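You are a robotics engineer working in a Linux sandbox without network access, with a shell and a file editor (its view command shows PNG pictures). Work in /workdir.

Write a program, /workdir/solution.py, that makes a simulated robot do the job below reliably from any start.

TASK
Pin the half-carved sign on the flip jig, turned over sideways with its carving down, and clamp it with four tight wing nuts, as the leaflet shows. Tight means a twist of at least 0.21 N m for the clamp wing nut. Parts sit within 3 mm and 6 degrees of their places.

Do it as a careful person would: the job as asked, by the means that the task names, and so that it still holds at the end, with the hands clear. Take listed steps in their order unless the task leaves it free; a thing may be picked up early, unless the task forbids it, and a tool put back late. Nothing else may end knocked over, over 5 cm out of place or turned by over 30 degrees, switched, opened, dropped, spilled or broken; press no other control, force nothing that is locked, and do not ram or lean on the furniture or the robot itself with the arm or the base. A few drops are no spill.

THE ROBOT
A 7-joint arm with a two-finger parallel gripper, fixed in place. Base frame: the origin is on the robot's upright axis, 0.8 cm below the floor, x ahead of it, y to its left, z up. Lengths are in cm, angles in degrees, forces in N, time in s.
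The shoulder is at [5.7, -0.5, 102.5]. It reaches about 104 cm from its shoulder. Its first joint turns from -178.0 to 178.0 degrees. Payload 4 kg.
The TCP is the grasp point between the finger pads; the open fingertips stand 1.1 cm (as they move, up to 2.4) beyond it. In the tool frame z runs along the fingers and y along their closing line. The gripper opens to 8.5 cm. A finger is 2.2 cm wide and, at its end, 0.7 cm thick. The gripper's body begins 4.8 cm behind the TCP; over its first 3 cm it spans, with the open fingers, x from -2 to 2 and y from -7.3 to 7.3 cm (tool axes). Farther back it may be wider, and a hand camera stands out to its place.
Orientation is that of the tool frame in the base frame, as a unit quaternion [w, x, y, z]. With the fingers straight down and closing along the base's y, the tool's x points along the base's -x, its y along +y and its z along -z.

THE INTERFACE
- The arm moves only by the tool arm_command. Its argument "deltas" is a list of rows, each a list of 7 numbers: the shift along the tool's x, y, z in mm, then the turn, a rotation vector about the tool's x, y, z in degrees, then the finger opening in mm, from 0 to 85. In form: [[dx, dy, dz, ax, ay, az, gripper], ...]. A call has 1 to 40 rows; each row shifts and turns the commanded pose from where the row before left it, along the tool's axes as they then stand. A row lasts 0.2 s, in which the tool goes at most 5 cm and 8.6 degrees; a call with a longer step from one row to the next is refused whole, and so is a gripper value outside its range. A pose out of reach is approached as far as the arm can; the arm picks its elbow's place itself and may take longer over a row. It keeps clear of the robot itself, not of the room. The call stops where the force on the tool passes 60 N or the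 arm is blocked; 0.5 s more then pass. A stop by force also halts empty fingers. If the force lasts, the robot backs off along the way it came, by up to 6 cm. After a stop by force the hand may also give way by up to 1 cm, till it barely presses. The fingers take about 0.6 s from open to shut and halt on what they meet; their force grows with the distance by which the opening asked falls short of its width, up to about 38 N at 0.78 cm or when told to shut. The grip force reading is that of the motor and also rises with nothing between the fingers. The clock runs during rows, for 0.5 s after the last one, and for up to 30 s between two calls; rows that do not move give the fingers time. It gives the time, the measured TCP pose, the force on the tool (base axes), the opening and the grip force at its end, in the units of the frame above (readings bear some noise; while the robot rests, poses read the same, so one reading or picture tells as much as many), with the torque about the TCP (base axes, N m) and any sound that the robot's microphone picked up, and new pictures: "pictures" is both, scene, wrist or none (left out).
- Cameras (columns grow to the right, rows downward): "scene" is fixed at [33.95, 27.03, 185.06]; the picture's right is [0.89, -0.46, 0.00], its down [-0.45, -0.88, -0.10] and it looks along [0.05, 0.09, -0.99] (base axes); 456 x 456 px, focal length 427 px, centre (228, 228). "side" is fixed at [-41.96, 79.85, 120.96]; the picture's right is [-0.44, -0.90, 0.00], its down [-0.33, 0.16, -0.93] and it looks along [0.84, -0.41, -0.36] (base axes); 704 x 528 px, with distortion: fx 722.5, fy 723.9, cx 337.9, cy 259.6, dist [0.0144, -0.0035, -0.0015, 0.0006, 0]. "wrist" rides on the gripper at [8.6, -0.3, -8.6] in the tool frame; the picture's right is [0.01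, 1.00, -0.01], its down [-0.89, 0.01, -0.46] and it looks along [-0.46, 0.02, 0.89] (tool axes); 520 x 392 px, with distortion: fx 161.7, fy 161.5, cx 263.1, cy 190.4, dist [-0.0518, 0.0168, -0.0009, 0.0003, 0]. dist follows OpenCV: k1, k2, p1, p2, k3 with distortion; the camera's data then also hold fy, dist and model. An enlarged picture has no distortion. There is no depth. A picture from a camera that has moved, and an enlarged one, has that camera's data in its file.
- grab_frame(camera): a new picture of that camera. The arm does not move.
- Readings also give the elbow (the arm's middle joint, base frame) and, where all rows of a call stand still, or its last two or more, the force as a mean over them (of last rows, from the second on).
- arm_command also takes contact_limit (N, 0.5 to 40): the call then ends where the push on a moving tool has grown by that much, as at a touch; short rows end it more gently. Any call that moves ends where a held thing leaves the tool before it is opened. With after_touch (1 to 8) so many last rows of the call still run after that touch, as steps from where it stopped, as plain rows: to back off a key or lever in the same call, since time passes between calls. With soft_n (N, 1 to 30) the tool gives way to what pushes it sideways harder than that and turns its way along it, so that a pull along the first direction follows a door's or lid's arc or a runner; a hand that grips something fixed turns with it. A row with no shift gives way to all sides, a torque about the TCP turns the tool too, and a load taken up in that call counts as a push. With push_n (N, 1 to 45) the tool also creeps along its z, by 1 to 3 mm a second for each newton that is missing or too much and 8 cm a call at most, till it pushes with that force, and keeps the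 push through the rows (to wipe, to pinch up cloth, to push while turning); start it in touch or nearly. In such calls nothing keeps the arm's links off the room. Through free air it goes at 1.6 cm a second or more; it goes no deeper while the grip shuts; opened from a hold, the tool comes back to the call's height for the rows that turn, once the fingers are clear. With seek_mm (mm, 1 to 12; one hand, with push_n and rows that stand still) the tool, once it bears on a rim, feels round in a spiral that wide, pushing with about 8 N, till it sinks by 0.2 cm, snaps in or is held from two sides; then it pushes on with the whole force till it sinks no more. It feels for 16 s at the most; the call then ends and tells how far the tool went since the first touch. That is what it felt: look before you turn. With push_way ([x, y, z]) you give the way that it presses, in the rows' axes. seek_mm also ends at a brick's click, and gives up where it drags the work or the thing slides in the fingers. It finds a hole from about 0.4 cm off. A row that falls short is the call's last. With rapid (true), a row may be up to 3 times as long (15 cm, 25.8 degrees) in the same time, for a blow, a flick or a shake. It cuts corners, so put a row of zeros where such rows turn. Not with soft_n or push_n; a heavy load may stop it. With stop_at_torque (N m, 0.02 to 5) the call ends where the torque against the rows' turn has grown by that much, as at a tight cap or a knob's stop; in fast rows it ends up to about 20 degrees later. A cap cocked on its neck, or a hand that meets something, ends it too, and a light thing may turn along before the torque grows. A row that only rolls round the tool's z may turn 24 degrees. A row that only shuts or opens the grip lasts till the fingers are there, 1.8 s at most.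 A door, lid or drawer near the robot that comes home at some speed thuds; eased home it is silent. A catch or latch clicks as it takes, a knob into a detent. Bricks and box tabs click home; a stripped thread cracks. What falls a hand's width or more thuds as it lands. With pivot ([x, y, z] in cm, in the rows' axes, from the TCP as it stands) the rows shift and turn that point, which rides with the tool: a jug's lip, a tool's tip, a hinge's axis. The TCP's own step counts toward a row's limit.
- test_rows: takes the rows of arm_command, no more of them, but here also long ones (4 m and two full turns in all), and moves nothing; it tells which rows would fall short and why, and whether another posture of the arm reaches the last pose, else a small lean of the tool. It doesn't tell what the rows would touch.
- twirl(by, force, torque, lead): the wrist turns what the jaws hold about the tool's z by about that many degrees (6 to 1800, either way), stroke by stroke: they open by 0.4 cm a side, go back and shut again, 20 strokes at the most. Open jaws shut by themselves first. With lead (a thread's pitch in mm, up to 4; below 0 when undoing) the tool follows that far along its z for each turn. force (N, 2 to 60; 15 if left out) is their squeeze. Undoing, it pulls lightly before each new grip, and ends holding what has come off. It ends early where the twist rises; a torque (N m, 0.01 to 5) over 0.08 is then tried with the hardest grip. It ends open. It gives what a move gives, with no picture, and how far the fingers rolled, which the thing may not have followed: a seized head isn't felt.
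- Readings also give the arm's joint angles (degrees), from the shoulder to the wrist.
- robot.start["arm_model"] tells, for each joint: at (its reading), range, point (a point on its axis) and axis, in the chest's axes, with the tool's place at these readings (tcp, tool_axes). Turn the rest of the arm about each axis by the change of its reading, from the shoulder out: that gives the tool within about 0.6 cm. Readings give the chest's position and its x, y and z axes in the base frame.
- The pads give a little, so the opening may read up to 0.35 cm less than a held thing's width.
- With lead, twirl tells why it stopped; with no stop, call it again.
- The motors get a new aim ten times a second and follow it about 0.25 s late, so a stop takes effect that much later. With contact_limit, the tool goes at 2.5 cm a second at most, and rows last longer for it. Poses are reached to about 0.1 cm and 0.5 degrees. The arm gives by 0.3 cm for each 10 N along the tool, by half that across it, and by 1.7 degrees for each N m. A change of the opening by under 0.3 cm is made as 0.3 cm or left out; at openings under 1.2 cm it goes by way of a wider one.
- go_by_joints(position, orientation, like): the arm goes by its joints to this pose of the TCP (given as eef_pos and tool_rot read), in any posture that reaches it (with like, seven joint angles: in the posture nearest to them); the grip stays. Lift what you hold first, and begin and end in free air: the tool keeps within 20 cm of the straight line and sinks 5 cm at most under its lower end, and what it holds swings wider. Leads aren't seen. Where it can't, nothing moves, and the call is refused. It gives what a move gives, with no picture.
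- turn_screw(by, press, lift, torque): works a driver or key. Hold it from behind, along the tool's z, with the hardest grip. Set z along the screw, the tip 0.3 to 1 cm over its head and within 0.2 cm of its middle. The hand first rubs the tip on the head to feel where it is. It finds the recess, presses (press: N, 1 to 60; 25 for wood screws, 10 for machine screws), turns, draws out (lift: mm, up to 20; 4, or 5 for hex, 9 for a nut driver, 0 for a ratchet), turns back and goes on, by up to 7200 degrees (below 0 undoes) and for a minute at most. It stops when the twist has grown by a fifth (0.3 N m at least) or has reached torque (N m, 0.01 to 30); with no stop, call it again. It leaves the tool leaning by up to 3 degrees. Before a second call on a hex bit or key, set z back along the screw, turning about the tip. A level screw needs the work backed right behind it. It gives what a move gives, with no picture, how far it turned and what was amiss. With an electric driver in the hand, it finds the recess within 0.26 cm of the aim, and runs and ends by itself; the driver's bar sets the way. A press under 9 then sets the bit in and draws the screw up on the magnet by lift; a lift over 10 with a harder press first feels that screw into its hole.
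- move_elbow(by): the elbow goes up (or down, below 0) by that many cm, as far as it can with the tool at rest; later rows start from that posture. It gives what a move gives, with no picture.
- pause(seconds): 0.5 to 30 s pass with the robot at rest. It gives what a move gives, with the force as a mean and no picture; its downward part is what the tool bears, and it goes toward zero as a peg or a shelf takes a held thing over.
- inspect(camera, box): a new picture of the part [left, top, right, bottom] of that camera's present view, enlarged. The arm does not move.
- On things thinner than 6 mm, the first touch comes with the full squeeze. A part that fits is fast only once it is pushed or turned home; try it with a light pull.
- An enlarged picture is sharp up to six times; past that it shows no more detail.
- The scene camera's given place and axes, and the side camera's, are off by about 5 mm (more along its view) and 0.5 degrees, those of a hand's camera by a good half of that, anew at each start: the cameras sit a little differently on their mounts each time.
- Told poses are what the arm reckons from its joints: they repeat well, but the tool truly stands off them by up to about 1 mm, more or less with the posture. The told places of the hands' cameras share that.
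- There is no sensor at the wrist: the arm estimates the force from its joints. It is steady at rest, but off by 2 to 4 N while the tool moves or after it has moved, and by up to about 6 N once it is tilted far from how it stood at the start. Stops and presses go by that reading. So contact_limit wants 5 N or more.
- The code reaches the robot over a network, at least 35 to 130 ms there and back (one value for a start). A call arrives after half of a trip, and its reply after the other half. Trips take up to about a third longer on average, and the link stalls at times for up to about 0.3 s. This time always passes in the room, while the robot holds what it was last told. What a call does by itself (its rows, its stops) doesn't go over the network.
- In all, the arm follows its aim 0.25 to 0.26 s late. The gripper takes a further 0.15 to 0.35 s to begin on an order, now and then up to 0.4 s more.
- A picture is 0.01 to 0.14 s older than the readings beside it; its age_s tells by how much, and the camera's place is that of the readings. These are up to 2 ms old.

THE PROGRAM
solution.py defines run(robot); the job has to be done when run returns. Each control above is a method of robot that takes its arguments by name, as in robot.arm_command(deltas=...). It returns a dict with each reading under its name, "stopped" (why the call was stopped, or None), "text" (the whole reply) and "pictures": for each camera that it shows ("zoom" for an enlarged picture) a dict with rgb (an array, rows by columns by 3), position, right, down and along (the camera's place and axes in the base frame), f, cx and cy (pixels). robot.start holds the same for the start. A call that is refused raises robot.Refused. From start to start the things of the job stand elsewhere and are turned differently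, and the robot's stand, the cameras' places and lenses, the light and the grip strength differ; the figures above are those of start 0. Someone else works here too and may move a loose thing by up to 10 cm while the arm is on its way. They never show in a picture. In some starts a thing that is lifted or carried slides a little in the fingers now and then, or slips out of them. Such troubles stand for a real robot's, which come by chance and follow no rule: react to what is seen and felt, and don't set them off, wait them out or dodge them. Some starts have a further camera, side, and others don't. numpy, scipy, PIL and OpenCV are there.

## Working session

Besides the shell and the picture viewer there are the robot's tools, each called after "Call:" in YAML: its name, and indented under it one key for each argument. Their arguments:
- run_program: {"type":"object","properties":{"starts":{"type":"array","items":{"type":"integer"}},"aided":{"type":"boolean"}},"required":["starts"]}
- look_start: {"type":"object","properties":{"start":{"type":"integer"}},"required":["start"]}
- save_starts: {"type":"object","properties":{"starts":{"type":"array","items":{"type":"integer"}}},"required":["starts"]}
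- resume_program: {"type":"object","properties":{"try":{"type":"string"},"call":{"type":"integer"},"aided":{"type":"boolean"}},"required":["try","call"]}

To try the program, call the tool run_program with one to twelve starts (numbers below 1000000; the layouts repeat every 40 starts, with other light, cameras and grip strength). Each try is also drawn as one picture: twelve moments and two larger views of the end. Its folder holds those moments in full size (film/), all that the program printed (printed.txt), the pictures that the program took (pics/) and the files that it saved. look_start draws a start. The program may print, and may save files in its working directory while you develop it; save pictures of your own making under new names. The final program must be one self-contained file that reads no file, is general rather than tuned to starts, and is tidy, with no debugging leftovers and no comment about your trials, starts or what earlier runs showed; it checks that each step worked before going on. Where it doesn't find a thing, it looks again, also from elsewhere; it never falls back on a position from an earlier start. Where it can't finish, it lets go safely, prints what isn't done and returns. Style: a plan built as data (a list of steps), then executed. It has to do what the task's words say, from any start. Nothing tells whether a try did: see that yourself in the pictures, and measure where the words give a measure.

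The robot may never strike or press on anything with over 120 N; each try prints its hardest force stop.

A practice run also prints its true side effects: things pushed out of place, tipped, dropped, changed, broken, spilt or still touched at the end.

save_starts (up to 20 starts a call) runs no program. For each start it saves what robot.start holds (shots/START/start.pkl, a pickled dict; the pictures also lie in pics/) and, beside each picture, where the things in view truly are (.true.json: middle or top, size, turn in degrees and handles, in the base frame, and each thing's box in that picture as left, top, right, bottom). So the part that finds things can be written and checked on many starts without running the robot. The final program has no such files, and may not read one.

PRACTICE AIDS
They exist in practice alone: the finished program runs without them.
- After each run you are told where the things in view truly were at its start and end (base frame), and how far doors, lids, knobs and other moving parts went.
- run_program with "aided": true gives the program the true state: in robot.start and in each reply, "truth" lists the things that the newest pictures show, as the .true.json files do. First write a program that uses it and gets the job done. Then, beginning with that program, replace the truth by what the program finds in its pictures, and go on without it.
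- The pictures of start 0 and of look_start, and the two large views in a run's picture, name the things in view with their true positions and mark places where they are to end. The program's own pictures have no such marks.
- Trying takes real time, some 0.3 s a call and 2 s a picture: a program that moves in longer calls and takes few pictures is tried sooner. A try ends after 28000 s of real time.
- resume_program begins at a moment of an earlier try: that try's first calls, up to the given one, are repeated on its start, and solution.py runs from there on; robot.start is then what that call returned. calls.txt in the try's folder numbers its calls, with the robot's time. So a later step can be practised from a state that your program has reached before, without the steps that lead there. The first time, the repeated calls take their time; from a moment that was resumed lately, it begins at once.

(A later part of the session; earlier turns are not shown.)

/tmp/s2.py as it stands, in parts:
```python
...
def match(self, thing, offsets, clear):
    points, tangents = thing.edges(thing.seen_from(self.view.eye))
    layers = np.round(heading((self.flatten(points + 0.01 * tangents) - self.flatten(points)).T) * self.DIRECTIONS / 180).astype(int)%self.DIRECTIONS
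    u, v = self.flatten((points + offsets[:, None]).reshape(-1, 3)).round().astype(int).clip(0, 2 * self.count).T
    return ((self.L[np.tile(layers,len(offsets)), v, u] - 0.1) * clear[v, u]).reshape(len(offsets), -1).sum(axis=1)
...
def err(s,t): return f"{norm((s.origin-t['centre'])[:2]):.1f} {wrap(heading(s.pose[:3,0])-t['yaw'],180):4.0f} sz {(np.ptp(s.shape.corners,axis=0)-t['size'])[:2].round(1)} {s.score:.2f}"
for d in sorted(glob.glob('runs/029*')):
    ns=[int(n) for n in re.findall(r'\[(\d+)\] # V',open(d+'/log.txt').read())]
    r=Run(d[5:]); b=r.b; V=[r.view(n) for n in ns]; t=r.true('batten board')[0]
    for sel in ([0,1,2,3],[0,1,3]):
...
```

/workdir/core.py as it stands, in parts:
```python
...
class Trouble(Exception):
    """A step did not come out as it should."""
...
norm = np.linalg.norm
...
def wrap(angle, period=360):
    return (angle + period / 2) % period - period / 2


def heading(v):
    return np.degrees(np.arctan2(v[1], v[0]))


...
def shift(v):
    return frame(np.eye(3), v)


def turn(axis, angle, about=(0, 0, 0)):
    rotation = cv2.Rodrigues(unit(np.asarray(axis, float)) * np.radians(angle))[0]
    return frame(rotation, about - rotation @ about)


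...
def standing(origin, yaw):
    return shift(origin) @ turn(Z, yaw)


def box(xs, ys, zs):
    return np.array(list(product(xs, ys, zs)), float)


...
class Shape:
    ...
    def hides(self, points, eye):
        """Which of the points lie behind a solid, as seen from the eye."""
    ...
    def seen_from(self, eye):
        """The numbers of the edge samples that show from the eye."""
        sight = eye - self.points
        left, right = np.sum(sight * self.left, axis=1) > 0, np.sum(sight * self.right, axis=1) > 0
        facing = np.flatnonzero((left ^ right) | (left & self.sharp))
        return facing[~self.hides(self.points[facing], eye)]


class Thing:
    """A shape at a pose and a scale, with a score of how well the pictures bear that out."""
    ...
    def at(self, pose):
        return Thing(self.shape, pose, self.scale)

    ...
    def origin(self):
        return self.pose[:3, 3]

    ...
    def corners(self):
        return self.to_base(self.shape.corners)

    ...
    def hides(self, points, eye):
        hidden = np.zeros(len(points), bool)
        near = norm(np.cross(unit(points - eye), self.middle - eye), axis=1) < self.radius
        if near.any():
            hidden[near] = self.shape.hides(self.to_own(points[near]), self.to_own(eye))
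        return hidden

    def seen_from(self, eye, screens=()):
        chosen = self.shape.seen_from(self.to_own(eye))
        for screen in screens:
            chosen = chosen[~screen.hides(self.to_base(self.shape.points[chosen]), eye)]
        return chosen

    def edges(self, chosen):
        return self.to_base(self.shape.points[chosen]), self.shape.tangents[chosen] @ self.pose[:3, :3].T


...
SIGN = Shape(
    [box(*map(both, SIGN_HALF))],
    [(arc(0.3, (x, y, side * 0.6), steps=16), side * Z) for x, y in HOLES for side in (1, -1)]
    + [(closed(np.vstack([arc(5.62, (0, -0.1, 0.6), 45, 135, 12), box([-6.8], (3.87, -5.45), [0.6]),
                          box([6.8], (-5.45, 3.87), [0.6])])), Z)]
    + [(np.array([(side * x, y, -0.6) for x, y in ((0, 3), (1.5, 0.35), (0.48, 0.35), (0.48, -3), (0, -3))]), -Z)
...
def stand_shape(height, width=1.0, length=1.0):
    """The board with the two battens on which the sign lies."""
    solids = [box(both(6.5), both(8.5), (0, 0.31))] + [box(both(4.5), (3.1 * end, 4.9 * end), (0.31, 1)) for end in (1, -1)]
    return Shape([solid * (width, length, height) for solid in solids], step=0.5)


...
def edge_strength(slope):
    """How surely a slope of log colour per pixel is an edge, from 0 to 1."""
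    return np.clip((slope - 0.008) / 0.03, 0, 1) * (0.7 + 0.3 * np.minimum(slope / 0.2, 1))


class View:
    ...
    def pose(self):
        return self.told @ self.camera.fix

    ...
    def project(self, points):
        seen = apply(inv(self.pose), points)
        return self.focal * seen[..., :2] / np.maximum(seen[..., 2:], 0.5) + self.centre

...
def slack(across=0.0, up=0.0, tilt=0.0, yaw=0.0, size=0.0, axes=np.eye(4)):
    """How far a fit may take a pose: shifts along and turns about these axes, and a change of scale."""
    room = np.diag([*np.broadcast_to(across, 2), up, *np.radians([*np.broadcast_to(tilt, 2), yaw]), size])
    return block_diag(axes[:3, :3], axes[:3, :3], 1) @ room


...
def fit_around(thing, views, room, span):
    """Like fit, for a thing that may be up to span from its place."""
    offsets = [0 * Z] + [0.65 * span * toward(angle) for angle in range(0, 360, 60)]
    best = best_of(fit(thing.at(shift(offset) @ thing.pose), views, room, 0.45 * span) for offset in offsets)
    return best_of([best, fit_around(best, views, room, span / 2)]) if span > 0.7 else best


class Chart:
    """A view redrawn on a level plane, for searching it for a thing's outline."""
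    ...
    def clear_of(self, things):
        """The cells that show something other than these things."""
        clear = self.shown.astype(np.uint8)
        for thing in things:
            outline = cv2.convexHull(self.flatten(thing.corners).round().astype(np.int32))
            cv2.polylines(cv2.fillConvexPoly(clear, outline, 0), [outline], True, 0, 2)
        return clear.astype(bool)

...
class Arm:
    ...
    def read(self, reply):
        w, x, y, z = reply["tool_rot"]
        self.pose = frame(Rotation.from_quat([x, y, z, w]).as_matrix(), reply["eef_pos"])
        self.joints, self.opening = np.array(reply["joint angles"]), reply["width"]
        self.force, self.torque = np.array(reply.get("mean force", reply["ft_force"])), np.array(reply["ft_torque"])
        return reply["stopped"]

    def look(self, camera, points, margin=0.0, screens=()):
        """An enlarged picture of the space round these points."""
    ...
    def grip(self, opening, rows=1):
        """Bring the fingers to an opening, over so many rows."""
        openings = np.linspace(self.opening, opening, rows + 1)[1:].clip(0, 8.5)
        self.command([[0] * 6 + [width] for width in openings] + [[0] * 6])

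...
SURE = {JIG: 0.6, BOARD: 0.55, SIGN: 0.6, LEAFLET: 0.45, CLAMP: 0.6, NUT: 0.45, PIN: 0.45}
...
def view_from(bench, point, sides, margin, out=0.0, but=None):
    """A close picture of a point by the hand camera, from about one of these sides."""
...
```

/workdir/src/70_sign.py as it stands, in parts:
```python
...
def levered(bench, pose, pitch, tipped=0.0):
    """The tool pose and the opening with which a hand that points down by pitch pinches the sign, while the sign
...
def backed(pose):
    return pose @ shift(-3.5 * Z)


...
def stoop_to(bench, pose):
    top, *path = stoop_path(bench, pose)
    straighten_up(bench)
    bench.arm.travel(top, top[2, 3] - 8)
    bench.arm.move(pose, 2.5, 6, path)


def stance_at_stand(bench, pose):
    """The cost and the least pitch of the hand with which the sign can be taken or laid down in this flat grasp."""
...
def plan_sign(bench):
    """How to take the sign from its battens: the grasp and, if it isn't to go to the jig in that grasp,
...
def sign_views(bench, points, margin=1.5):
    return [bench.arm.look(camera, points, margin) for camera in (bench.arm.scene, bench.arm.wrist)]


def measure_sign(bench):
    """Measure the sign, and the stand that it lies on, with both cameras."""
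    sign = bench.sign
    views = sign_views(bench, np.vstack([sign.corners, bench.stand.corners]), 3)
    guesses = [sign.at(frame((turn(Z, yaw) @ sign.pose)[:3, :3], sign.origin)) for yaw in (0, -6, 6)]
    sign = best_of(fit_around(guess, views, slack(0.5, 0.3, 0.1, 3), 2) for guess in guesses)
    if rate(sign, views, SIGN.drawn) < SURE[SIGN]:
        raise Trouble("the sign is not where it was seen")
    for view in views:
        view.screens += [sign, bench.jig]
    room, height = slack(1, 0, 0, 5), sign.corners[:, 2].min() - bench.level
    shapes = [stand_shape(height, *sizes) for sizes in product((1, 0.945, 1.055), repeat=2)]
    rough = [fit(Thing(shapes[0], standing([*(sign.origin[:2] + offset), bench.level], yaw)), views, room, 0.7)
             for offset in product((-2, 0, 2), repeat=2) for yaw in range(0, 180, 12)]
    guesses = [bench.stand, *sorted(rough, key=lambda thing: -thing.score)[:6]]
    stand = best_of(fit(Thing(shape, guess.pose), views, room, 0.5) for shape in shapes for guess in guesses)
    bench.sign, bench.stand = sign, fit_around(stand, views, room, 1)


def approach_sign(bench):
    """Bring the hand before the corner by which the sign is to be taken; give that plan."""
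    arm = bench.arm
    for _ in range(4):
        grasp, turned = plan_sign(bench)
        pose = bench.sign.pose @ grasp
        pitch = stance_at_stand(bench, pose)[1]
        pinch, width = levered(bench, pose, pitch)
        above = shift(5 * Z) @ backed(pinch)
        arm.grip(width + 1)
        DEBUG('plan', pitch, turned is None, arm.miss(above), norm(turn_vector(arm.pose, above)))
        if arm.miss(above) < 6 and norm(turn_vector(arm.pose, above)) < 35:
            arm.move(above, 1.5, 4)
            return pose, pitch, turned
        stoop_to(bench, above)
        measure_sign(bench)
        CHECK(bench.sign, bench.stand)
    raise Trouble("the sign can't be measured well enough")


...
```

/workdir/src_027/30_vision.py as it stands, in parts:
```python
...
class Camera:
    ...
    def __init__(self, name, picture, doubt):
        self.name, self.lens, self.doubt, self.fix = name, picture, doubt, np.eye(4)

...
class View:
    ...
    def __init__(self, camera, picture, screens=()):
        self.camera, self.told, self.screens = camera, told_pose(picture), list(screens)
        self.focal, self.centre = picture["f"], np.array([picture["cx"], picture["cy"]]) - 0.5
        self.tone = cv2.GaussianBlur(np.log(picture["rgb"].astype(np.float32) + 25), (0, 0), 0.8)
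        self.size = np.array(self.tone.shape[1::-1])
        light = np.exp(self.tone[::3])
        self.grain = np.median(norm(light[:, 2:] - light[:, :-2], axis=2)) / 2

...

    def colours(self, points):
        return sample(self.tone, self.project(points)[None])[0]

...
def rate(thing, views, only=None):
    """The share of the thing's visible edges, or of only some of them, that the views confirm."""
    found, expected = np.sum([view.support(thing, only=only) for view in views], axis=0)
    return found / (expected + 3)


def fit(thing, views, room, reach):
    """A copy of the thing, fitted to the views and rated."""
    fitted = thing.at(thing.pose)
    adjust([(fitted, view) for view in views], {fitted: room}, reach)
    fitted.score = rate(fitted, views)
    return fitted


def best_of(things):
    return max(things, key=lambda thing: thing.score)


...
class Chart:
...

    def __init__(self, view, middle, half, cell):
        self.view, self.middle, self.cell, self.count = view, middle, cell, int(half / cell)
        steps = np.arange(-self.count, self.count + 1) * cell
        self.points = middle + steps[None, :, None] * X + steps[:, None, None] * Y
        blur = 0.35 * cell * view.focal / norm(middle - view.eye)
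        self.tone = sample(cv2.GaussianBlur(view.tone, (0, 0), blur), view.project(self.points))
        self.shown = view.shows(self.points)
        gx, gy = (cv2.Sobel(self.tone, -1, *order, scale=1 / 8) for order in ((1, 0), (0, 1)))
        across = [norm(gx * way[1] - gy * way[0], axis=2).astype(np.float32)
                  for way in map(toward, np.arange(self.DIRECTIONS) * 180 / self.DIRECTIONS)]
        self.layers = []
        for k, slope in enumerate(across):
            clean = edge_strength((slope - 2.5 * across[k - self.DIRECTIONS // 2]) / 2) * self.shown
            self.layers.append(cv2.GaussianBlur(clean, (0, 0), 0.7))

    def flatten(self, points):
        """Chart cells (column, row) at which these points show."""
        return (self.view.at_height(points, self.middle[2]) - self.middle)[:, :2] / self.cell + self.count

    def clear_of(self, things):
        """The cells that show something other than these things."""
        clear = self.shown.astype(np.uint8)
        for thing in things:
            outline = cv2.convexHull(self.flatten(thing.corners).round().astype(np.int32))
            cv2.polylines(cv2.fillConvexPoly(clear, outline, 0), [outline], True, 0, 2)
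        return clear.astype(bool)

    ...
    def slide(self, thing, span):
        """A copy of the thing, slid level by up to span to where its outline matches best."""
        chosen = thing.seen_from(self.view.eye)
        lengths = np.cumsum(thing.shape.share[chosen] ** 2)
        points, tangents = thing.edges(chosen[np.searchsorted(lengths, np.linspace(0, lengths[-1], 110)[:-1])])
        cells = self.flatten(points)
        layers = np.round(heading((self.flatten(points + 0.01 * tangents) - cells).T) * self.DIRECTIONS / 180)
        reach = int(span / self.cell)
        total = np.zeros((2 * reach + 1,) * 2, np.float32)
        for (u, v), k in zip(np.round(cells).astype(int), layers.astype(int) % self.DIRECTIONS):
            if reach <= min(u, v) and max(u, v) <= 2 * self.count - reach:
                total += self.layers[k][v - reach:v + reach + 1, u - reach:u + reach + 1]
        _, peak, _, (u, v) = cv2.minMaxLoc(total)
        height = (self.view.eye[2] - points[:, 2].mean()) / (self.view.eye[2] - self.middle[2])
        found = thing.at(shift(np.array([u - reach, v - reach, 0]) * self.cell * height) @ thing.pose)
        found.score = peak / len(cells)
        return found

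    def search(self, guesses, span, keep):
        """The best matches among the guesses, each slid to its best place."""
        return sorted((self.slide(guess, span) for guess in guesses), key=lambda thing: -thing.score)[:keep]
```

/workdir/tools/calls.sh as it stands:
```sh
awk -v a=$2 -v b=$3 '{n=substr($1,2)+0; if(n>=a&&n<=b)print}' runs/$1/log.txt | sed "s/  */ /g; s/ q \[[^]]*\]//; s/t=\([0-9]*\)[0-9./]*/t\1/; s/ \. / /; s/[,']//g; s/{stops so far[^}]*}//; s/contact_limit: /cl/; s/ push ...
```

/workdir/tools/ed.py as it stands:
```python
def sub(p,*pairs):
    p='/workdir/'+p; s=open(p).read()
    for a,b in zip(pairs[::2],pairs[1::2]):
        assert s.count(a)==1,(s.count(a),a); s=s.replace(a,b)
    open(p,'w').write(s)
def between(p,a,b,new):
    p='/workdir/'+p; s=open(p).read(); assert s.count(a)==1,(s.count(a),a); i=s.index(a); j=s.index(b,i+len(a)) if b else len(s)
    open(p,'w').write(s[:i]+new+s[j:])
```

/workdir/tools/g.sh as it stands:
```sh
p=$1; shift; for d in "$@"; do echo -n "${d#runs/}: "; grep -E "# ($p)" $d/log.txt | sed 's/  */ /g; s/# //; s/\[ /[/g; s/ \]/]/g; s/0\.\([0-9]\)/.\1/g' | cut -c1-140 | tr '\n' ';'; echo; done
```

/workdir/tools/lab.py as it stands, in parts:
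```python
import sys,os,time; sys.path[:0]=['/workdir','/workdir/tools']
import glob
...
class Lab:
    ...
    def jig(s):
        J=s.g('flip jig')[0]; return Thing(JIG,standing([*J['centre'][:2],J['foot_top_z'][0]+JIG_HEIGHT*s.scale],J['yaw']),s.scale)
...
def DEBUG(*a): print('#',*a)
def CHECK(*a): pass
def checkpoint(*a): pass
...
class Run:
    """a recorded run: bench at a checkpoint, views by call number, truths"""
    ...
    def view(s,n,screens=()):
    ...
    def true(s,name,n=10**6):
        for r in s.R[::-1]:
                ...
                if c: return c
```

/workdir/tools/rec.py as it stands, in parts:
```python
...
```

View /workdir/view/m.png

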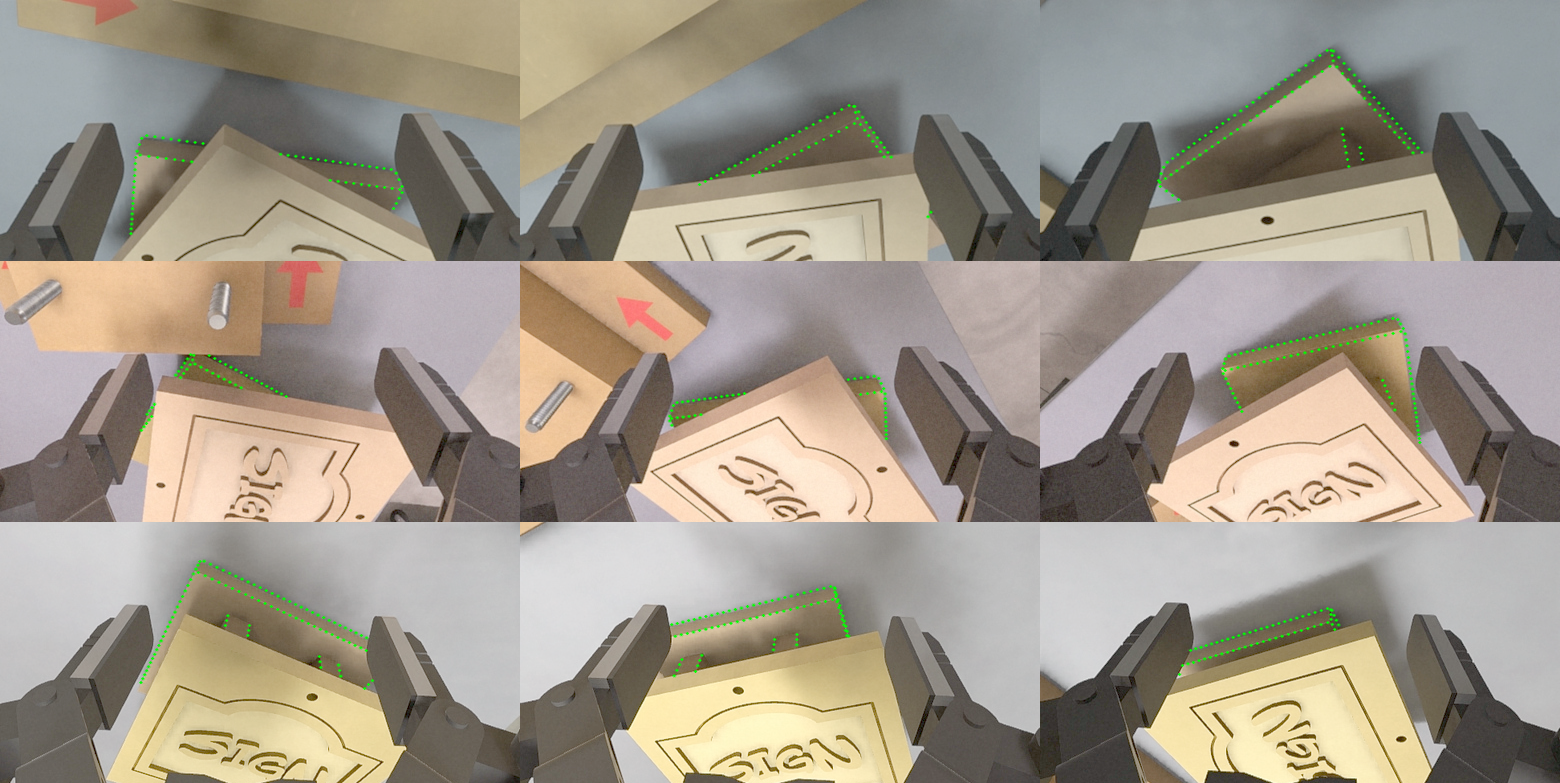

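```bash
cd /workdir && cat > /tmp/s4.py <<'E'
s=open('/tmp/s2.py').read(); exec(s[:s.index('for d in sorted')])
def layers(c,mode):
    tone=c.tone
    if 'c' in mode:
        m=tone.mean(axis=2,keepdims=True); tone=(tone-m)*3+m*(0.25 if 'm' in mode else 0)
    gx,gy=(cv2.Sobel(tone,-1,*o,scale=1/8) for o in ((1,0),(0,1)))
    if 'h' in mode: gx,gy=(g-cv2.GaussianBlur(g,(0,0),2) for g in (gx,gy))
    across=[norm(gx*w[1]-gy*w[0],axis=2).astype(np.float32) for w in map(toward,np.arange(12)*15)]
    return np.array([cv2.GaussianBlur(edge_strength((s-2.5*across[k-6])/2)*c.shown,(0,0),0.7 if c.cell>.25 else 1.4) for k,s in enumerate(across)])
def search(b,sign,views,mode,cell):
    foot=np.array([*sign.origin[:2],b.level]); height=sign.corners[:,2].min()-b.level
    charts=[Chart(v,foot+Z,16,cell) for v in views]
    for c in charts: c.L=layers(c,mode)
    k=int(.45/cell+.6)*2+1
    clears=[cv2.erode((c.clear_of([s for s in c.view.screens[1:]])&~c.view.screens[0].hides(c.points.reshape(-1,3),c.view.eye).reshape(c.shown.shape)).astype(np.uint8),np.ones((k,k))) for c in charts]
    for cl in clears: cl[[0,-1]]=0; cl[:,[0,-1]]=0
    offsets=box(np.arange(-4,4.1,.33),np.arange(-4,4.1,.33),[0]); offsets=offsets[norm(offsets,axis=1)<4]
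    shape=stand_shape(height); res=[]
    for yaw in range(0,180,3):
        t=Thing(shape,standing(foot,yaw)); tot=sum(match(c,t,offsets,k) for c,k in zip(charts,clears))
        res.append((tot.max(),shift(offsets[tot.argmax()])@t.pose))
    res.sort(key=lambda r:-r[0]); return Thing(shape,res[0][1]),res
ims=[]
for d in sorted(glob.glob('runs/029*')):
    ns=[int(n) for n in re.findall(r'\[(\d+)\] # V',open(d+'/log.txt').read())]
    r=Run(d[5:]); b=r.b; W=[r.view(n) for n in ns]; t=r.true('batten board')[0]
    ims.append(cv2.resize(W[3].rgb[:,:,::-1],(260,196)))
    sign=fit_around(b.sign,W,slack(.5,.3,.1,3),1)
    for v in W: v.screens=v.screens+[sign,b.jig]
    out=d[14:]
    for mode,cell in (('',.3),('c',.3),('cm',.3),('h',.3),('',.15),('cm',.15),('cmh',.2)):
        s,res=search(b,sign,W,mode,cell)
        out+=f" | {norm((s.origin-t['centre'])[:2]):.1f} {wrap(heading(s.pose[:3,0])-t['yaw'],180):3.0f} %.0f/%.0f"%(res[0][0],max(s for s,p in res if abs(wrap(heading(p[:3,0])-heading(res[0][1][:3,0]),180))>20))
    print(out)
cv2.imwrite('view/m.png',np.vstack([np.hstack(ims[k:k+4]) for k in (0,4,8)]))
E
python3 /tmp/s4.py
```

```text
0 | 0.1  -1 127/104 | 0.3   2 109/80 | 0.3   2 116/88 | 0.1  -1 102/81 | 0.1  -1 103/85 | 0.3  -1 80/58 | 0.1  -1 57/42
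10 | 0.2   2 113/90 | 0.1  -1 115/83 | 0.1  -1 121/88 | 0.1  -1 84/68 | 0.2   2 77/62 | 0.2   2 82/56 | 0.3  -1 85/55
11 | 3.3 -22 112/90 | 0.2  -1 85/51 | 0.3  -1 91/55 | 0.3  -1 63/36 | 0.3  -1 67/66 | 0.3  -1 72/36 | 0.2  -1 51/25
13 | 0.7  -0 76/56 | 0.6  -0 87/64 | 0.6  -0 89/64 | 0.7  -0 65/35 | 1.0  -0 67/40 | 0.7  -0 66/44 | 0.7  -0 58/37
14 | 3.8 -68 125/89 | 3.1 -68 52/51 | 3.3 -68 61/58 | 1.3  19 36/35 | 3.9 -68 82/65 | 0.2   1 52/25 | 0.5   7 38/16
16 | 4.0 -86 148/121 | 0.7   1 86/74 | 1.0   1 103/94 | 4.0 -83 93/93 | 3.4 -86 109/93 | 0.7   1 67/53 | 0.6   1 53/38
17 | 3.8  72 134/119 | 0.1  -0 104/68 | 0.1  -0 105/69 | 0.4  -0 62/41 | 3.8  72 77/65 | 0.4  -0 80/55 | 0.4  -0 68/42
19 | 4.3 -66 114/102 | 0.3  -0 73/57 | 0.6  -0 76/58 | 0.4  -3 48/39 | 4.0 -63 73/71 | 0.7  -0 55/43 | 0.4  -3 54/34
3 | 3.2 -85 134/120 | 0.6   2 113/98 | 0.6   2 123/108 | 0.6  -1 90/70 | 0.6   2 95/91 | 0.6   2 82/66 | 0.4  -1 68/53
4 | 5.5 -87 126/100 | 0.5  -0 58/57 | 5.1  90 76/67 | 4.8  90 65/56 | 4.8  90 94/73 | 0.5  -0 53/42 | 0.4  -0 35/29
7 | 0.5   1 130/102 | 0.2   1 112/76 | 0.5   1 121/87 | 0.2   1 97/70 | 0.6   1 99/72 | 0.5   1 81/54 | 0.5   1 55/35
9 | 1.8 -86 135/131 | 0.2   1 131/82 | 0.2   1 133/84 | 0.2  -2 105/75 | 0.2  -2 98/80 | 0.2   1 96/52 | 0.2   1 91/67
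```

View /workdir/view/m.png

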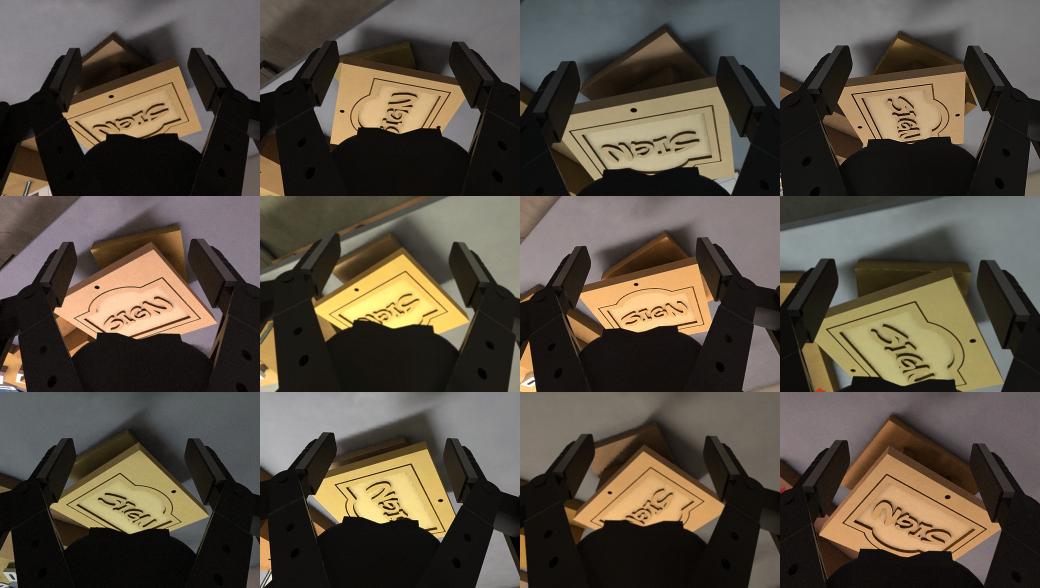

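```bash
cd /workdir && cat > /tmp/e1.py <<'E'
import sys; sys.path.append('/workdir/tools')
from ed import sub,between
sub('src/30_vision.py','''    def colours(self, points):''','''    def without_shadows(self):
        """A copy in which changes of hue count for much more than changes of brightness."""
        view = copy(self)
        view.tone = 3 * self.tone - 2.75 * self.tone.mean(axis=2, keepdims=True)
        return view

    def colours(self, points):''',
'''        self.layers = []
        for k, slope in enumerate(across):
            clean = edge_strength((slope - 2.5 * across[k - self.DIRECTIONS // 2]) / 2) * self.shown
            self.layers.append(cv2.GaussianBlur(clean, (0, 0), 0.7))
''','''        clean = [edge_strength((slope - 2.5 * across[k - self.DIRECTIONS // 2]) / 2) for k, slope in enumerate(across)]
        self.layers = np.array([cv2.GaussianBlur(layer * self.shown, (0, 0), smear) for layer in clean])
''','def __init__(self, view, middle, half, cell):','def __init__(self, view, middle, half, cell, smear=0.7):',
'''    def clear_of(self, things):''','''    def layers_of(self, points, tangents):
        """The numbers of the layers in which edges through these points with these tangents show."""
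        ways = self.flatten(points + 0.01 * tangents) - self.flatten(points)
        return np.round(heading(ways.T) * self.DIRECTIONS / 180).astype(int) % self.DIRECTIONS

    def clear_of(self, things):''',
'''        layers = np.round(heading((self.flatten(points + 0.01 * tangents) - cells).T) * self.DIRECTIONS / 180)
''','','layers.astype(int) % self.DIRECTIONS):','self.layers_of(points, tangents)):',
'''    def search(self, guesses, span, keep):''','''    def matches(self, things, offsets):
        """For each thing at each offset, how much of its outline shows where nothing screens it."""
        hand, *others = self.view.screens
        clear = self.clear_of(others) & ~hand.hides(self.points.reshape(-1, 3), self.view.eye).reshape(self.shown.shape)
        evidence = (self.layers - 0.1) * cv2.erode(clear.astype(np.uint8), np.ones((7, 7)), borderValue=0)
        totals = []
        for thing in things:
            points, tangents = thing.edges(thing.seen_from(self.view.eye))
            cells = self.flatten((points + offsets[:, None]).reshape(-1, 3)).round().astype(int)
            u, v = cells.clip(0, 2 * self.count).T.reshape(2, len(offsets), -1)
            totals.append(evidence[self.layers_of(points, tangents), v, u].sum(axis=1))
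        return np.array(totals)

    def search(self, guesses, span, keep):''')
between('src/70_sign.py','def measure_sign(bench):','def approach_sign','''def measure_sign(bench, views):
    sign = bench.sign
    guesses = [sign.at(turn(Z, yaw, sign.origin) @ sign.pose) for yaw in (0, -6, 6)]
    sign = best_of(fit_around(guess, views, slack(0.5, 0.3, 0.1, 3), 2) for guess in guesses)
    if rate(sign, views, SIGN.drawn) < SURE[SIGN] - 0.1:
        raise Trouble("the sign is not where it was seen")
    bench.sign = sign


def find_stand(bench, views):
    """The stand under the sign, of which only the rim shows, and that in shadow."""
    foot, height = [*bench.sign.origin[:2], bench.level], bench.sign.corners[:, 2].min() - bench.level
    shapes = [stand_shape(height, *sizes) for sizes in product((1, 0.95, 1.05), repeat=2)]
    turned = [Thing(shapes[0], standing(foot, yaw)) for yaw in range(0, 180, 3)]
    offsets = box(np.linspace(-4, 4, 25), np.linspace(-4, 4, 25), [0])
    totals = sum(Chart(view.without_shadows(), foot + Z, 16, 0.15, 1.4).matches(turned, offsets) for view in views)
    totals = totals - norm(offsets, axis=1) ** 2 / 2
    yaw, offset = np.unravel_index(totals.argmax(), totals.shape)
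    return best_of(fit(Thing(shape, shift(offsets[offset]) @ turned[yaw].pose), views, slack(1, 0, 0, 5), 0.4)
                   for shape in shapes)


def measure_stand(bench):
    """Look at the sign from above and under it from three sides."""
    arm, sign, screens = bench.arm, bench.sign, [bench.jig, bench.leaflet]
    views = []
    arm.grip(8.5)
    for side in (-70, 0, 70):
        view_from(bench, sign.origin - 3 * Z, [heading(arm.shoulder - sign.origin) + side], 13, 14)
        views.append(arm.look(arm.wrist, sign.origin - 3 * Z, 13, screens))
    views.append(arm.look(arm.scene, sign.corners, 6, screens))
    measure_sign(bench, views)
    for view in views:
        view.screens.append(bench.sign)
    bench.stand = find_stand(bench, views)


''')
E
python3 /tmp/e1.py; grep -l "doesn't hold" runs/02[0-7]*/log.txt | while read f; do bash tools/g.sh "TROUBLE|STATE (put|turn|screw)" $(dirname $f) | cut -c1-500; done
```

```text
025_start0: [85] TROUBLE a pin isn't home in its hole;[110] TROUBLE there is no pin in the hole;[184] TROUBLE there is no pin in the hole;[230] TROUBLE the hand doesn't hold the part;[279] TROUBLE the hand doesn't hold the part;
```

```bash
cd /workdir && cat runs/0*/log.txt | grep -oE "\] (stopped|the |a |it |ended)[^{]*" | sed 's/[0-9.]\+/N/g' | sort | uniq -c | sort -rn | head -20; grep -lE "leav|left the|slip" runs/0*/log.txt | head -30
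```

```text
     93 ] stopped in row N: the torque grew by the amount asked; the commanded p 
     84 ] stopped in row N: the force on the tool changed by as much as was aske 
     64 ] stopped in row N: the force on the tool changed by as much as was ask 
     56 ] stopped in row N: the held thing left the tool; the commanded pose is  
     20 ] stopped in row N: the torque grew by the amount asked; the commanded  
      7 ] stopped in row N: the arm was blocked; the commanded pose is now the m 
      6 ] stopped in row N: the arm was blocked (hand on something outside); the 
      4 ] stopped in row N: the force on the tool passed its limit at N N (the  
      3 ] stopped in row N: it sank and bears again, or is held from two sides;  
      3 ] stopped in row N: it sank and bears again, or is held from two sides; 
      1 ] stopped in row N: it sank and bears again, or is held from two sides; the commanded pose is now the measured one [-N  N    N ]
      1 ] stopped in row N: it sank and bears again, or is held from two sides; the commanded pose is now the measured one [-N   N  N]
      1 ] stopped in row N: it sank and bears again, or is held from two sides; the commanded pose is now the measured one ['the tool went since the first touch: [N, -N, -N]', 'stopped in row N: it sank and bears again, or is held from two sides; the commanded pose is now the measured one']
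runs/019_start0/log.txt
runs/019_start10/log.txt
runs/019_start19/log.txt
runs/019_start45/log.txt
runs/019_start56/log.txt
runs/020_start2/log.txt
runs/022_start19/log.txt
runs/023_start19/log.txt
runs/024_start19/log.txt
runs/025_start16/log.txt
runs/025_start5/log.txt
runs/026_start0/log.txt
runs/026_start16/log.txt
runs/026_start2/log.txt
runs/026_start7/log.txt
runs/027_start1/log.txt
runs/027_start10/log.txt
runs/027_start17/log.txt
runs/027_start3/log.txt
runs/027_start4/log.txt
runs/027_start44/log.txt
runs/027_start47/log.txt
runs/027_start56/log.txt
runs/027_start7/log.txt
runs/028_start14/log.txt
runs/028_start19/log.txt
runs/028_start4/log.txt
runs/028_start47/log.txt
runs/028_start9/log.txt
```

```bash
cd /workdir && for f in $(grep -lE "left the tool" runs/0*/log.txt); do echo -n "${f:5:12}: "; grep -B1 "left the tool" $f | grep -v '^--' | sed -E 's/^\[([0-9]+)\].*arm ([0-9]+) (\{[^}]*\})? *t=([0-9]+)[^[]*(\[[^]]*\]).* w ([0-9.]+) .*/\1 t\4 w\6/' | cut -c1-30 | tr '\n' ';'; echo; done | cut -c1-250
```

```text
019_start0/l: [46] # after F=12 -80 lean=25 ;47 t76 w8.53;
019_start10/: [47] # after F=12 -80 lean=0 [;48 t72 w8.53;
019_start19/: [55] # after F=20 80 lean=0 [(;56 t88 w8.56;
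019_start45/: [46] # after F=12 -80 lean=0 [;47 t75 w8.53;
019_start56/: [46] # after F=12 -80 lean=0 [;47 t68 w8.51;
020_start2/l: 88 t103 w0.0;89 t104 w0.0;
022_start19/: [74] # 0 3 0.0 1.8 4;75 t625 w1.71;[89] # 1 4 -1.21 2.33 -35;90 t652 w1.64;[101] # 2 2 0.32 2.05 0;102 t671 w1.64;
023_start19/: [62] # tq 9 0.78 0.3;63 t600 w1.67;
024_start19/: [74] # tight 9 0.07;75 t764 w1.64;[244] # tight 10 0.06;245 t1108 w1.64;
025_start16/: [454] # tq 0.5;455 t680 w1.76;[461] # tq 0.17;462 t690 w1.44;
025_start5/l: [536] # tight 9 -0.11;537 t826 w1.77;[561] # tight 0 0.35;562 t862 w2.67;[592] # tq 0.49;593 t905 w1.64;
026_start0/l: 487 t787 w1.59;488 t788 w1.45;581 t980 w1.59;582 t981 w1.57;688 t1174 w1.57;689 t1175 w1.65;
026_start16/: 390 t588 w1.48;391 t589 w1.32;468 t739 w1.48;469 t741 w2.24;590 t973 w1.48;591 t974 w1.48;
026_start2/l: 425 t619 w1.48;426 t620 w2.47;571 t922 w1.48;572 t923 w1.41;
026_start7/l: 427 t697 w1.48;428 t698 w1.44;545 t917 w1.48;546 t919 w1.4;
027_start1/l: 65 t81 w0.59;66 t84 w0.0;[66] # TROUBLE the arm was sto;
027_start10/: 553 t880 w1.4;554 t880 w1.71;659 t1088 w1.43;660 t1089 w1.49;752 t1268 w1.49;753 t1269 w1.64;
027_start17/: 489 t776 w1.37;490 t777 w1.39;725 t1260 w1.49;726 t1261 w2.28;
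027_start3/l: 682 t1220 w1.24;683 t1222 w1.51;
027_start4/l: 622 t994 w1.44;623 t994 w1.56;703 t1170 w1.56;704 t1171 w1.68;
027_start44/: 560 t910 w1.41;561 t910 w1.88;754 t1312 w1.67;755 t1313 w1.63;
027_start47/: 481 t740 w1.36;482 t741 w1.28;593 t977 w1.41;594 t978 w2.25;
027_start56/: 541 t945 w1.4;542 t945 w2.35;658 t1172 w1.51;659 t1173 w1.6;
027_start7/l: 425 t689 w1.4;426 t690 w1.44;546 t929 w1.33;547 t930 w1.4;657 t1167 w1.64;658 t1169 w1.4;792 t1441 w1.36;793 t1442 w1.44;
028_start14/: 647 t994 w1.68;648 t996 w1.49;731 t1186 w1.51;732 t1186 w1.75;860 t1427 w1.63;861 t1428 w1.61;958 t1637 w1.61;959 t1638 w1.56;
028_start19/: 872 t1444 w1.55;873 t1445 w2.2;
028_start4/l: 1074 t1668 w1.56;1075 t1669 w1.48;
028_start47/: 622 t863 w1.41;623 t864 w1.32;722 t1078 w1.32;723 t1079 w1.47;809 t1205 w1.2;810 t1206 w1.41;
028_start9/l: 1108 t1943 w1.4;1109 t1944 w1.56;
```

```bash
cd /workdir && cat > /tmp/e2.py <<'E'
import sys; sys.path.append('/workdir/tools')
from ed import sub,between
between('src/70_sign.py','def measure_stand(bench):','def take_sign','''def measure_stand(bench):
    """Look under the sign from three sides, and at it from above."""
    arm, sign = bench.arm, bench.sign
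    arm.grip(8.5)
    views = [view_from(bench, sign.origin - 3 * Z, [heading(arm.shoulder - sign.origin) + side], 13, 14)
             for side in (70, 0, -70)] + [arm.look(arm.scene, sign.corners, 6)]
    for view in views:
        view.screens[1:] = [bench.jig]
    measure_sign(bench, views)
    for view in views:
        view.screens.append(bench.sign)
    bench.stand = find_stand(bench, views)
    CHECK(bench.sign, bench.stand); checkpoint(bench, 'stand')


def approach_sign(bench):
    """Bring the hand before the corner by which the sign is to be taken; give that plan."""
    measure_stand(bench)
    sign = bench.sign
    grasp, turned = plan_sign(bench)
    pitch = stance_at_stand(bench, sign.pose @ grasp)[1]
    pinch, width = levered(bench, sign.pose @ grasp, pitch)
    bench.arm.grip(width + 1)
    stoop_to(bench, shift(5 * Z) @ backed(pinch))
    measure_sign(bench, sign_views(bench, sign.corners, 3))
    DEBUG('plan', pitch, turned is None, bench.sign.origin - sign.origin); CHECK(bench.sign)
    if norm(bench.sign.corners - sign.corners, axis=1).max() > 0.9:
        raise Trouble("the sign has been moved")
    return bench.sign.pose @ grasp, pitch, turned


''')
E
python3 /tmp/e2.py; cat > /tmp/s5.py <<'E'
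exec(open('/workdir/tools/lab.py').read())
import re
def err(s,t): return f"{norm((s.origin-t['centre'])[:2]):.1f} {wrap(heading(s.pose[:3,0])-t['yaw'],180):4.0f} sz {(np.ptp(s.shape.corners,axis=0)-t['size']).round(1)} {s.score:.2f}"
for d in sorted(glob.glob('runs/029*')):
    ns=[int(n) for n in re.findall(r'\[(\d+)\] # V',open(d+'/log.txt').read())]
    r=Run(d[5:]); b=r.b; t=r.true('batten board')[0]; W=[r.view(n,[b.jig]) for n in ns]
    measure_sign(b,W); q=rate(b.sign,W,SIGN.drawn)
    for v in W: v.screens.append(b.sign)
    print(d[14:],'%.2f'%q,(b.sign.origin-r.true('half-carved sign')[0]['centre']).round(2),err(find_stand(b,W),t),'|',err(find_stand(b,W[1:]),t))
E
python3 /tmp/s5.py; bash tools/calls.sh 028_start1 146 163 170; bash tools/calls.sh 027_start1 62 67
```

```text
0 0.65 [-0.04  0.01 -0.03] 0.2    0 sz [0.1 0.4 0. ] 0.38 | 0.3   -0 sz [ 0.1 -0.5  0. ] 0.32
10 0.51 [0.01 0.04 0.02] 0.2    1 sz [0.1 0.2 0.1] 0.33 | 0.2    1 sz [0.1 0.2 0.1] 0.29
11 0.63 [ 0.04 -0.03  0.04] 0.3   -1 sz [0.3 0.5 0. ] 0.24 | 0.3   -1 sz [0.3 0.5 0. ] 0.25
13 0.68 [ 0.03 -0.02  0.1 ] 0.4   -1 sz [-0.2 -0.1 -0. ] 0.25 | 0.9   -0 sz [-0.2 -1.9 -0. ] 0.29
14 0.61 [ 0.16  0.09 -0.05] 0.2    2 sz [ 0.2  0.2 -0. ] 0.19 | 0.2    1 sz [ 0.2  0.2 -0. ] 0.22
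16 0.57 [ 0.03 -0.05 -0.02] 0.6    1 sz [ 0.9 -0.8 -0. ] 0.29 | 0.5   -0 sz [ 0.9  0.1 -0. ] 0.30
17 0.62 [-0.04 -0.01 -0.01] 0.3   -0 sz [-0.5  0.4 -0. ] 0.32 | 0.3   -0 sz [-0.5 -0.5 -0. ] 0.35
19 0.70 [ 0.11  0.1  -0.08] 0.3   -0 sz [-0.6  0.1 -0.2] 0.29 | 0.6   -0 sz [-0.6  1.  -0.2] 0.25
3 0.66 [ 0.03 -0.05  0.06] 0.4    1 sz [ 0.1 -0.8  0. ] 0.34 | 0.5    1 sz [ 0.8 -0.8  0. ] 0.29
4 0.59 [ 0.01 -0.02 -0.01] 0.3    1 sz [0.5 0.2 0. ] 0.26 | 0.1    0 sz [-0.2  0.2  0. ] 0.28
7 0.57 [0.15 0.15 0.1 ] 0.5   -0 sz [ 0.8  0.6 -0.1] 0.36 | 0.3    0 sz [ 0.2  0.6 -0.1] 0.30
9 0.64 [-0.05  0.06 -0.  ] 0.1    0 sz [-0.4 -0.2 -0.1] 0.33 | 0.1    0 sz [-0.4 -0.2 -0.1] 0.35
[146] arm 1 t175 [43.6 42.28 90.95] F [0.9 0.6 -0.5] M [-0.09 0.1 -0.05] w 4.0 
[147] arm 8 t177 [22.63 38.26 90.99] F [-0.1 0.3 -0.1] M [0.11 -0.04 -0.08] w 4.0 
[148] arm 3 t179 [22.59 38.32 82.17] F [0.1 -0.1 -0.8] M [0.04 0.07 0.08] w 4.0 
[150] arm 3 t180 [22.58 38.36 90.99] F [-0.4 0.7 -0.6] M [-0.08 -0.08 -0.19] w 4.0 
[151] arm 12 t183 [21.8 34.42 90.97] F [-0.1 0.3 0.2] M [0.03 0.08 -0.17] w 4.0 
[152] arm 3 t184 [21.83 34.47 82.25] F [-0.5 -0.7 1.6] M [0.12 -0.15 0.09] w 4.0 
[153] # examined [0.64 0.51]
[153] # CHECK pin sc=0.59 tilt89 ERR [-21.38 -7.56 -4.37] -113
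[153] # STATE examined
[154] arm 2 t187 [21.82 34.45 82.26] F [-0.5 -0.7 1.3] M [0.12 -0.15 0.1] w 1.89 
[155] arm 3 t188 [21.85 34.4 91.06] F [0.7 0.4 -0.8] M [-0.21 0.01 -0.27] w 1.89 
[156] arm 20 t193 [20.42 36.52 90.94] F [1.1 -0.3 0.5] M [0.07 -0.09 -0.23] w 1.89 
[157] arm 3 t194 [20.41 36.4 82.71] F [0.7 -0.4 -0.5] M [0.06 -0.06 0.0] w 1.89 
[159] arm 7 {cl7} t196 [20.91 35.91 80.14] F [0.0 -0.5 0.6] M [0.06 -0.08 0.0] w 1.89 
[160] arm 2 {cl7} t198 [20.97 35.73 79.45] F [-0.3 0.2 1.0] M [0.04 -0.01 0.05] w 1.89 
[161] arm 7 {push_n: 5} t200 [20.99 35.76 79.14] F [-0.7 -1.3 5.4] M [0.23 -0.04 0.04] w 1.89 
[162] arm 2 t201 [20.97 35.8 79.12] F [0.4 -0.1 5.0] M [0.24 0.11 -0.12] w 0.0 
[162] # TROUBLE the hand doesnt hold the part
[162] # STATE trouble
[163] arm 2 t203 [20.95 35.79 79.16] F [0.4 0.3 1.4] M [0.16 0.12 -0.16] w 0.99 
[62] arm 3 {cl7} t76 [48.0 16.31 79.33] F [-0.3 1.0 0.5] M [-0.13 -0.15 0.05] w 1.92 
[63] arm 2 t78 [47.99 16.31 79.33] F [-0.2 1.0 0.6] M [-0.13 -0.12 0.05] w 0.59 
[64] arm 5 t79 [48.06 16.34 81.9] F [0.4 -0.8 -1.6] M [0.11 0.06 -0.21] w 0.59 
[65] arm 4 t81 [48.04 16.32 90.95] F [0.7 1.3 -1.5] M [-0.21 0.02 -0.14] w 0.59 
[66] arm 9 t84 [43.43 42.19 90.96] F [-0.1 0.2 -0.5] M [0.1 -0.24 0.0] w 0.0 ! 9: the held thing left the tool; the commanded pose is 
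[66] # TROUBLE the arm was stopped (! 9: the held thing left the tool; the commanded pose is now the measured one)
[66] # STATE trouble
[67] arm 2 t85 [43.43 42.17 90.96] F [-0.1 0.1 -0.6] M [0.12 -0.23 -0.01] w 0.99 
```

```bash
cd /workdir && sed -i 's/if rate(sign, views, SIGN.drawn) < SURE\[SIGN\] - 0.1:/if rate(sign, views, SIGN.drawn) < SURE[SIGN] - 0.2:/' src/70_sign.py && cat > /tmp/p1.py <<'E'
exec(open('/workdir/tools/lab.py').read())
import re
ims=[]
for st in (1,15,5,8,50,52):
    name=f'028_start{st}'; r=Run(name); log=open(f'runs/{name}/log.txt').read()
    n0=int(re.search(r'\[(\d+)\] # DROP dowel',log).group(1))
    full=[x[0] for x in r.R if x[1]=='inspect' and x[2]['camera']=='scene' and x[2]['box'][2]-x[2]['box'][0]>400 and x[0]>n0]
    v=r.view(full[0]); T=r.true('dowel pin',full[0]); print(st,full[0],r.b.level,[(t['centre'],t['tilt']) for t in T])
    im=cv2.resize(v.rgb[:,:,::-1],None,fx=2,fy=2,interpolation=cv2.INTER_CUBIC)
    for t in T: cv2.circle(im,tuple((v.project(np.array(t['centre']))*2+1).astype(int)),22,(0,255,0),1)
    c=v.project(r.b.jig.origin/2+r.b.board.origin/2)*2
    ims.append(cv2.getRectSubPix(im,(520,480),tuple(map(float,c))))
cv2.imwrite('view/m.png',np.vstack([np.hstack(ims[k:k+3]) for k in (0,3)]))
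E
python3 /tmp/p1.py
```

```text
1 73 74.48049474031272 [([46.7, 28.4, 74.8], 90), ([53.9, 9.0, 77.1], 0)]
15 116 74.20295772559165 [([50.9, 32.5, 76.3], 0), ([41.0, 39.4, 80.5], 2)]
5 83 72.93308555589527 [([40.8, 39.2, 81.2], 0), ([44.8, 10.4, 75.8], 0)]
8 76 74.87329185747926 [([34.4, 31.1, 76.9], 0), ([50.7, 13.3, 77.5], 0)]
50 73 73.66991582285884 [([48.0, 22.4, 76.2], 0), ([51.2, 26.6, 77.4], 0)]
52 118 73.09926185106669 [([43.9, 17.9, 77.2], 1), ([48.1, 39.1, 79.6], 1)]
```

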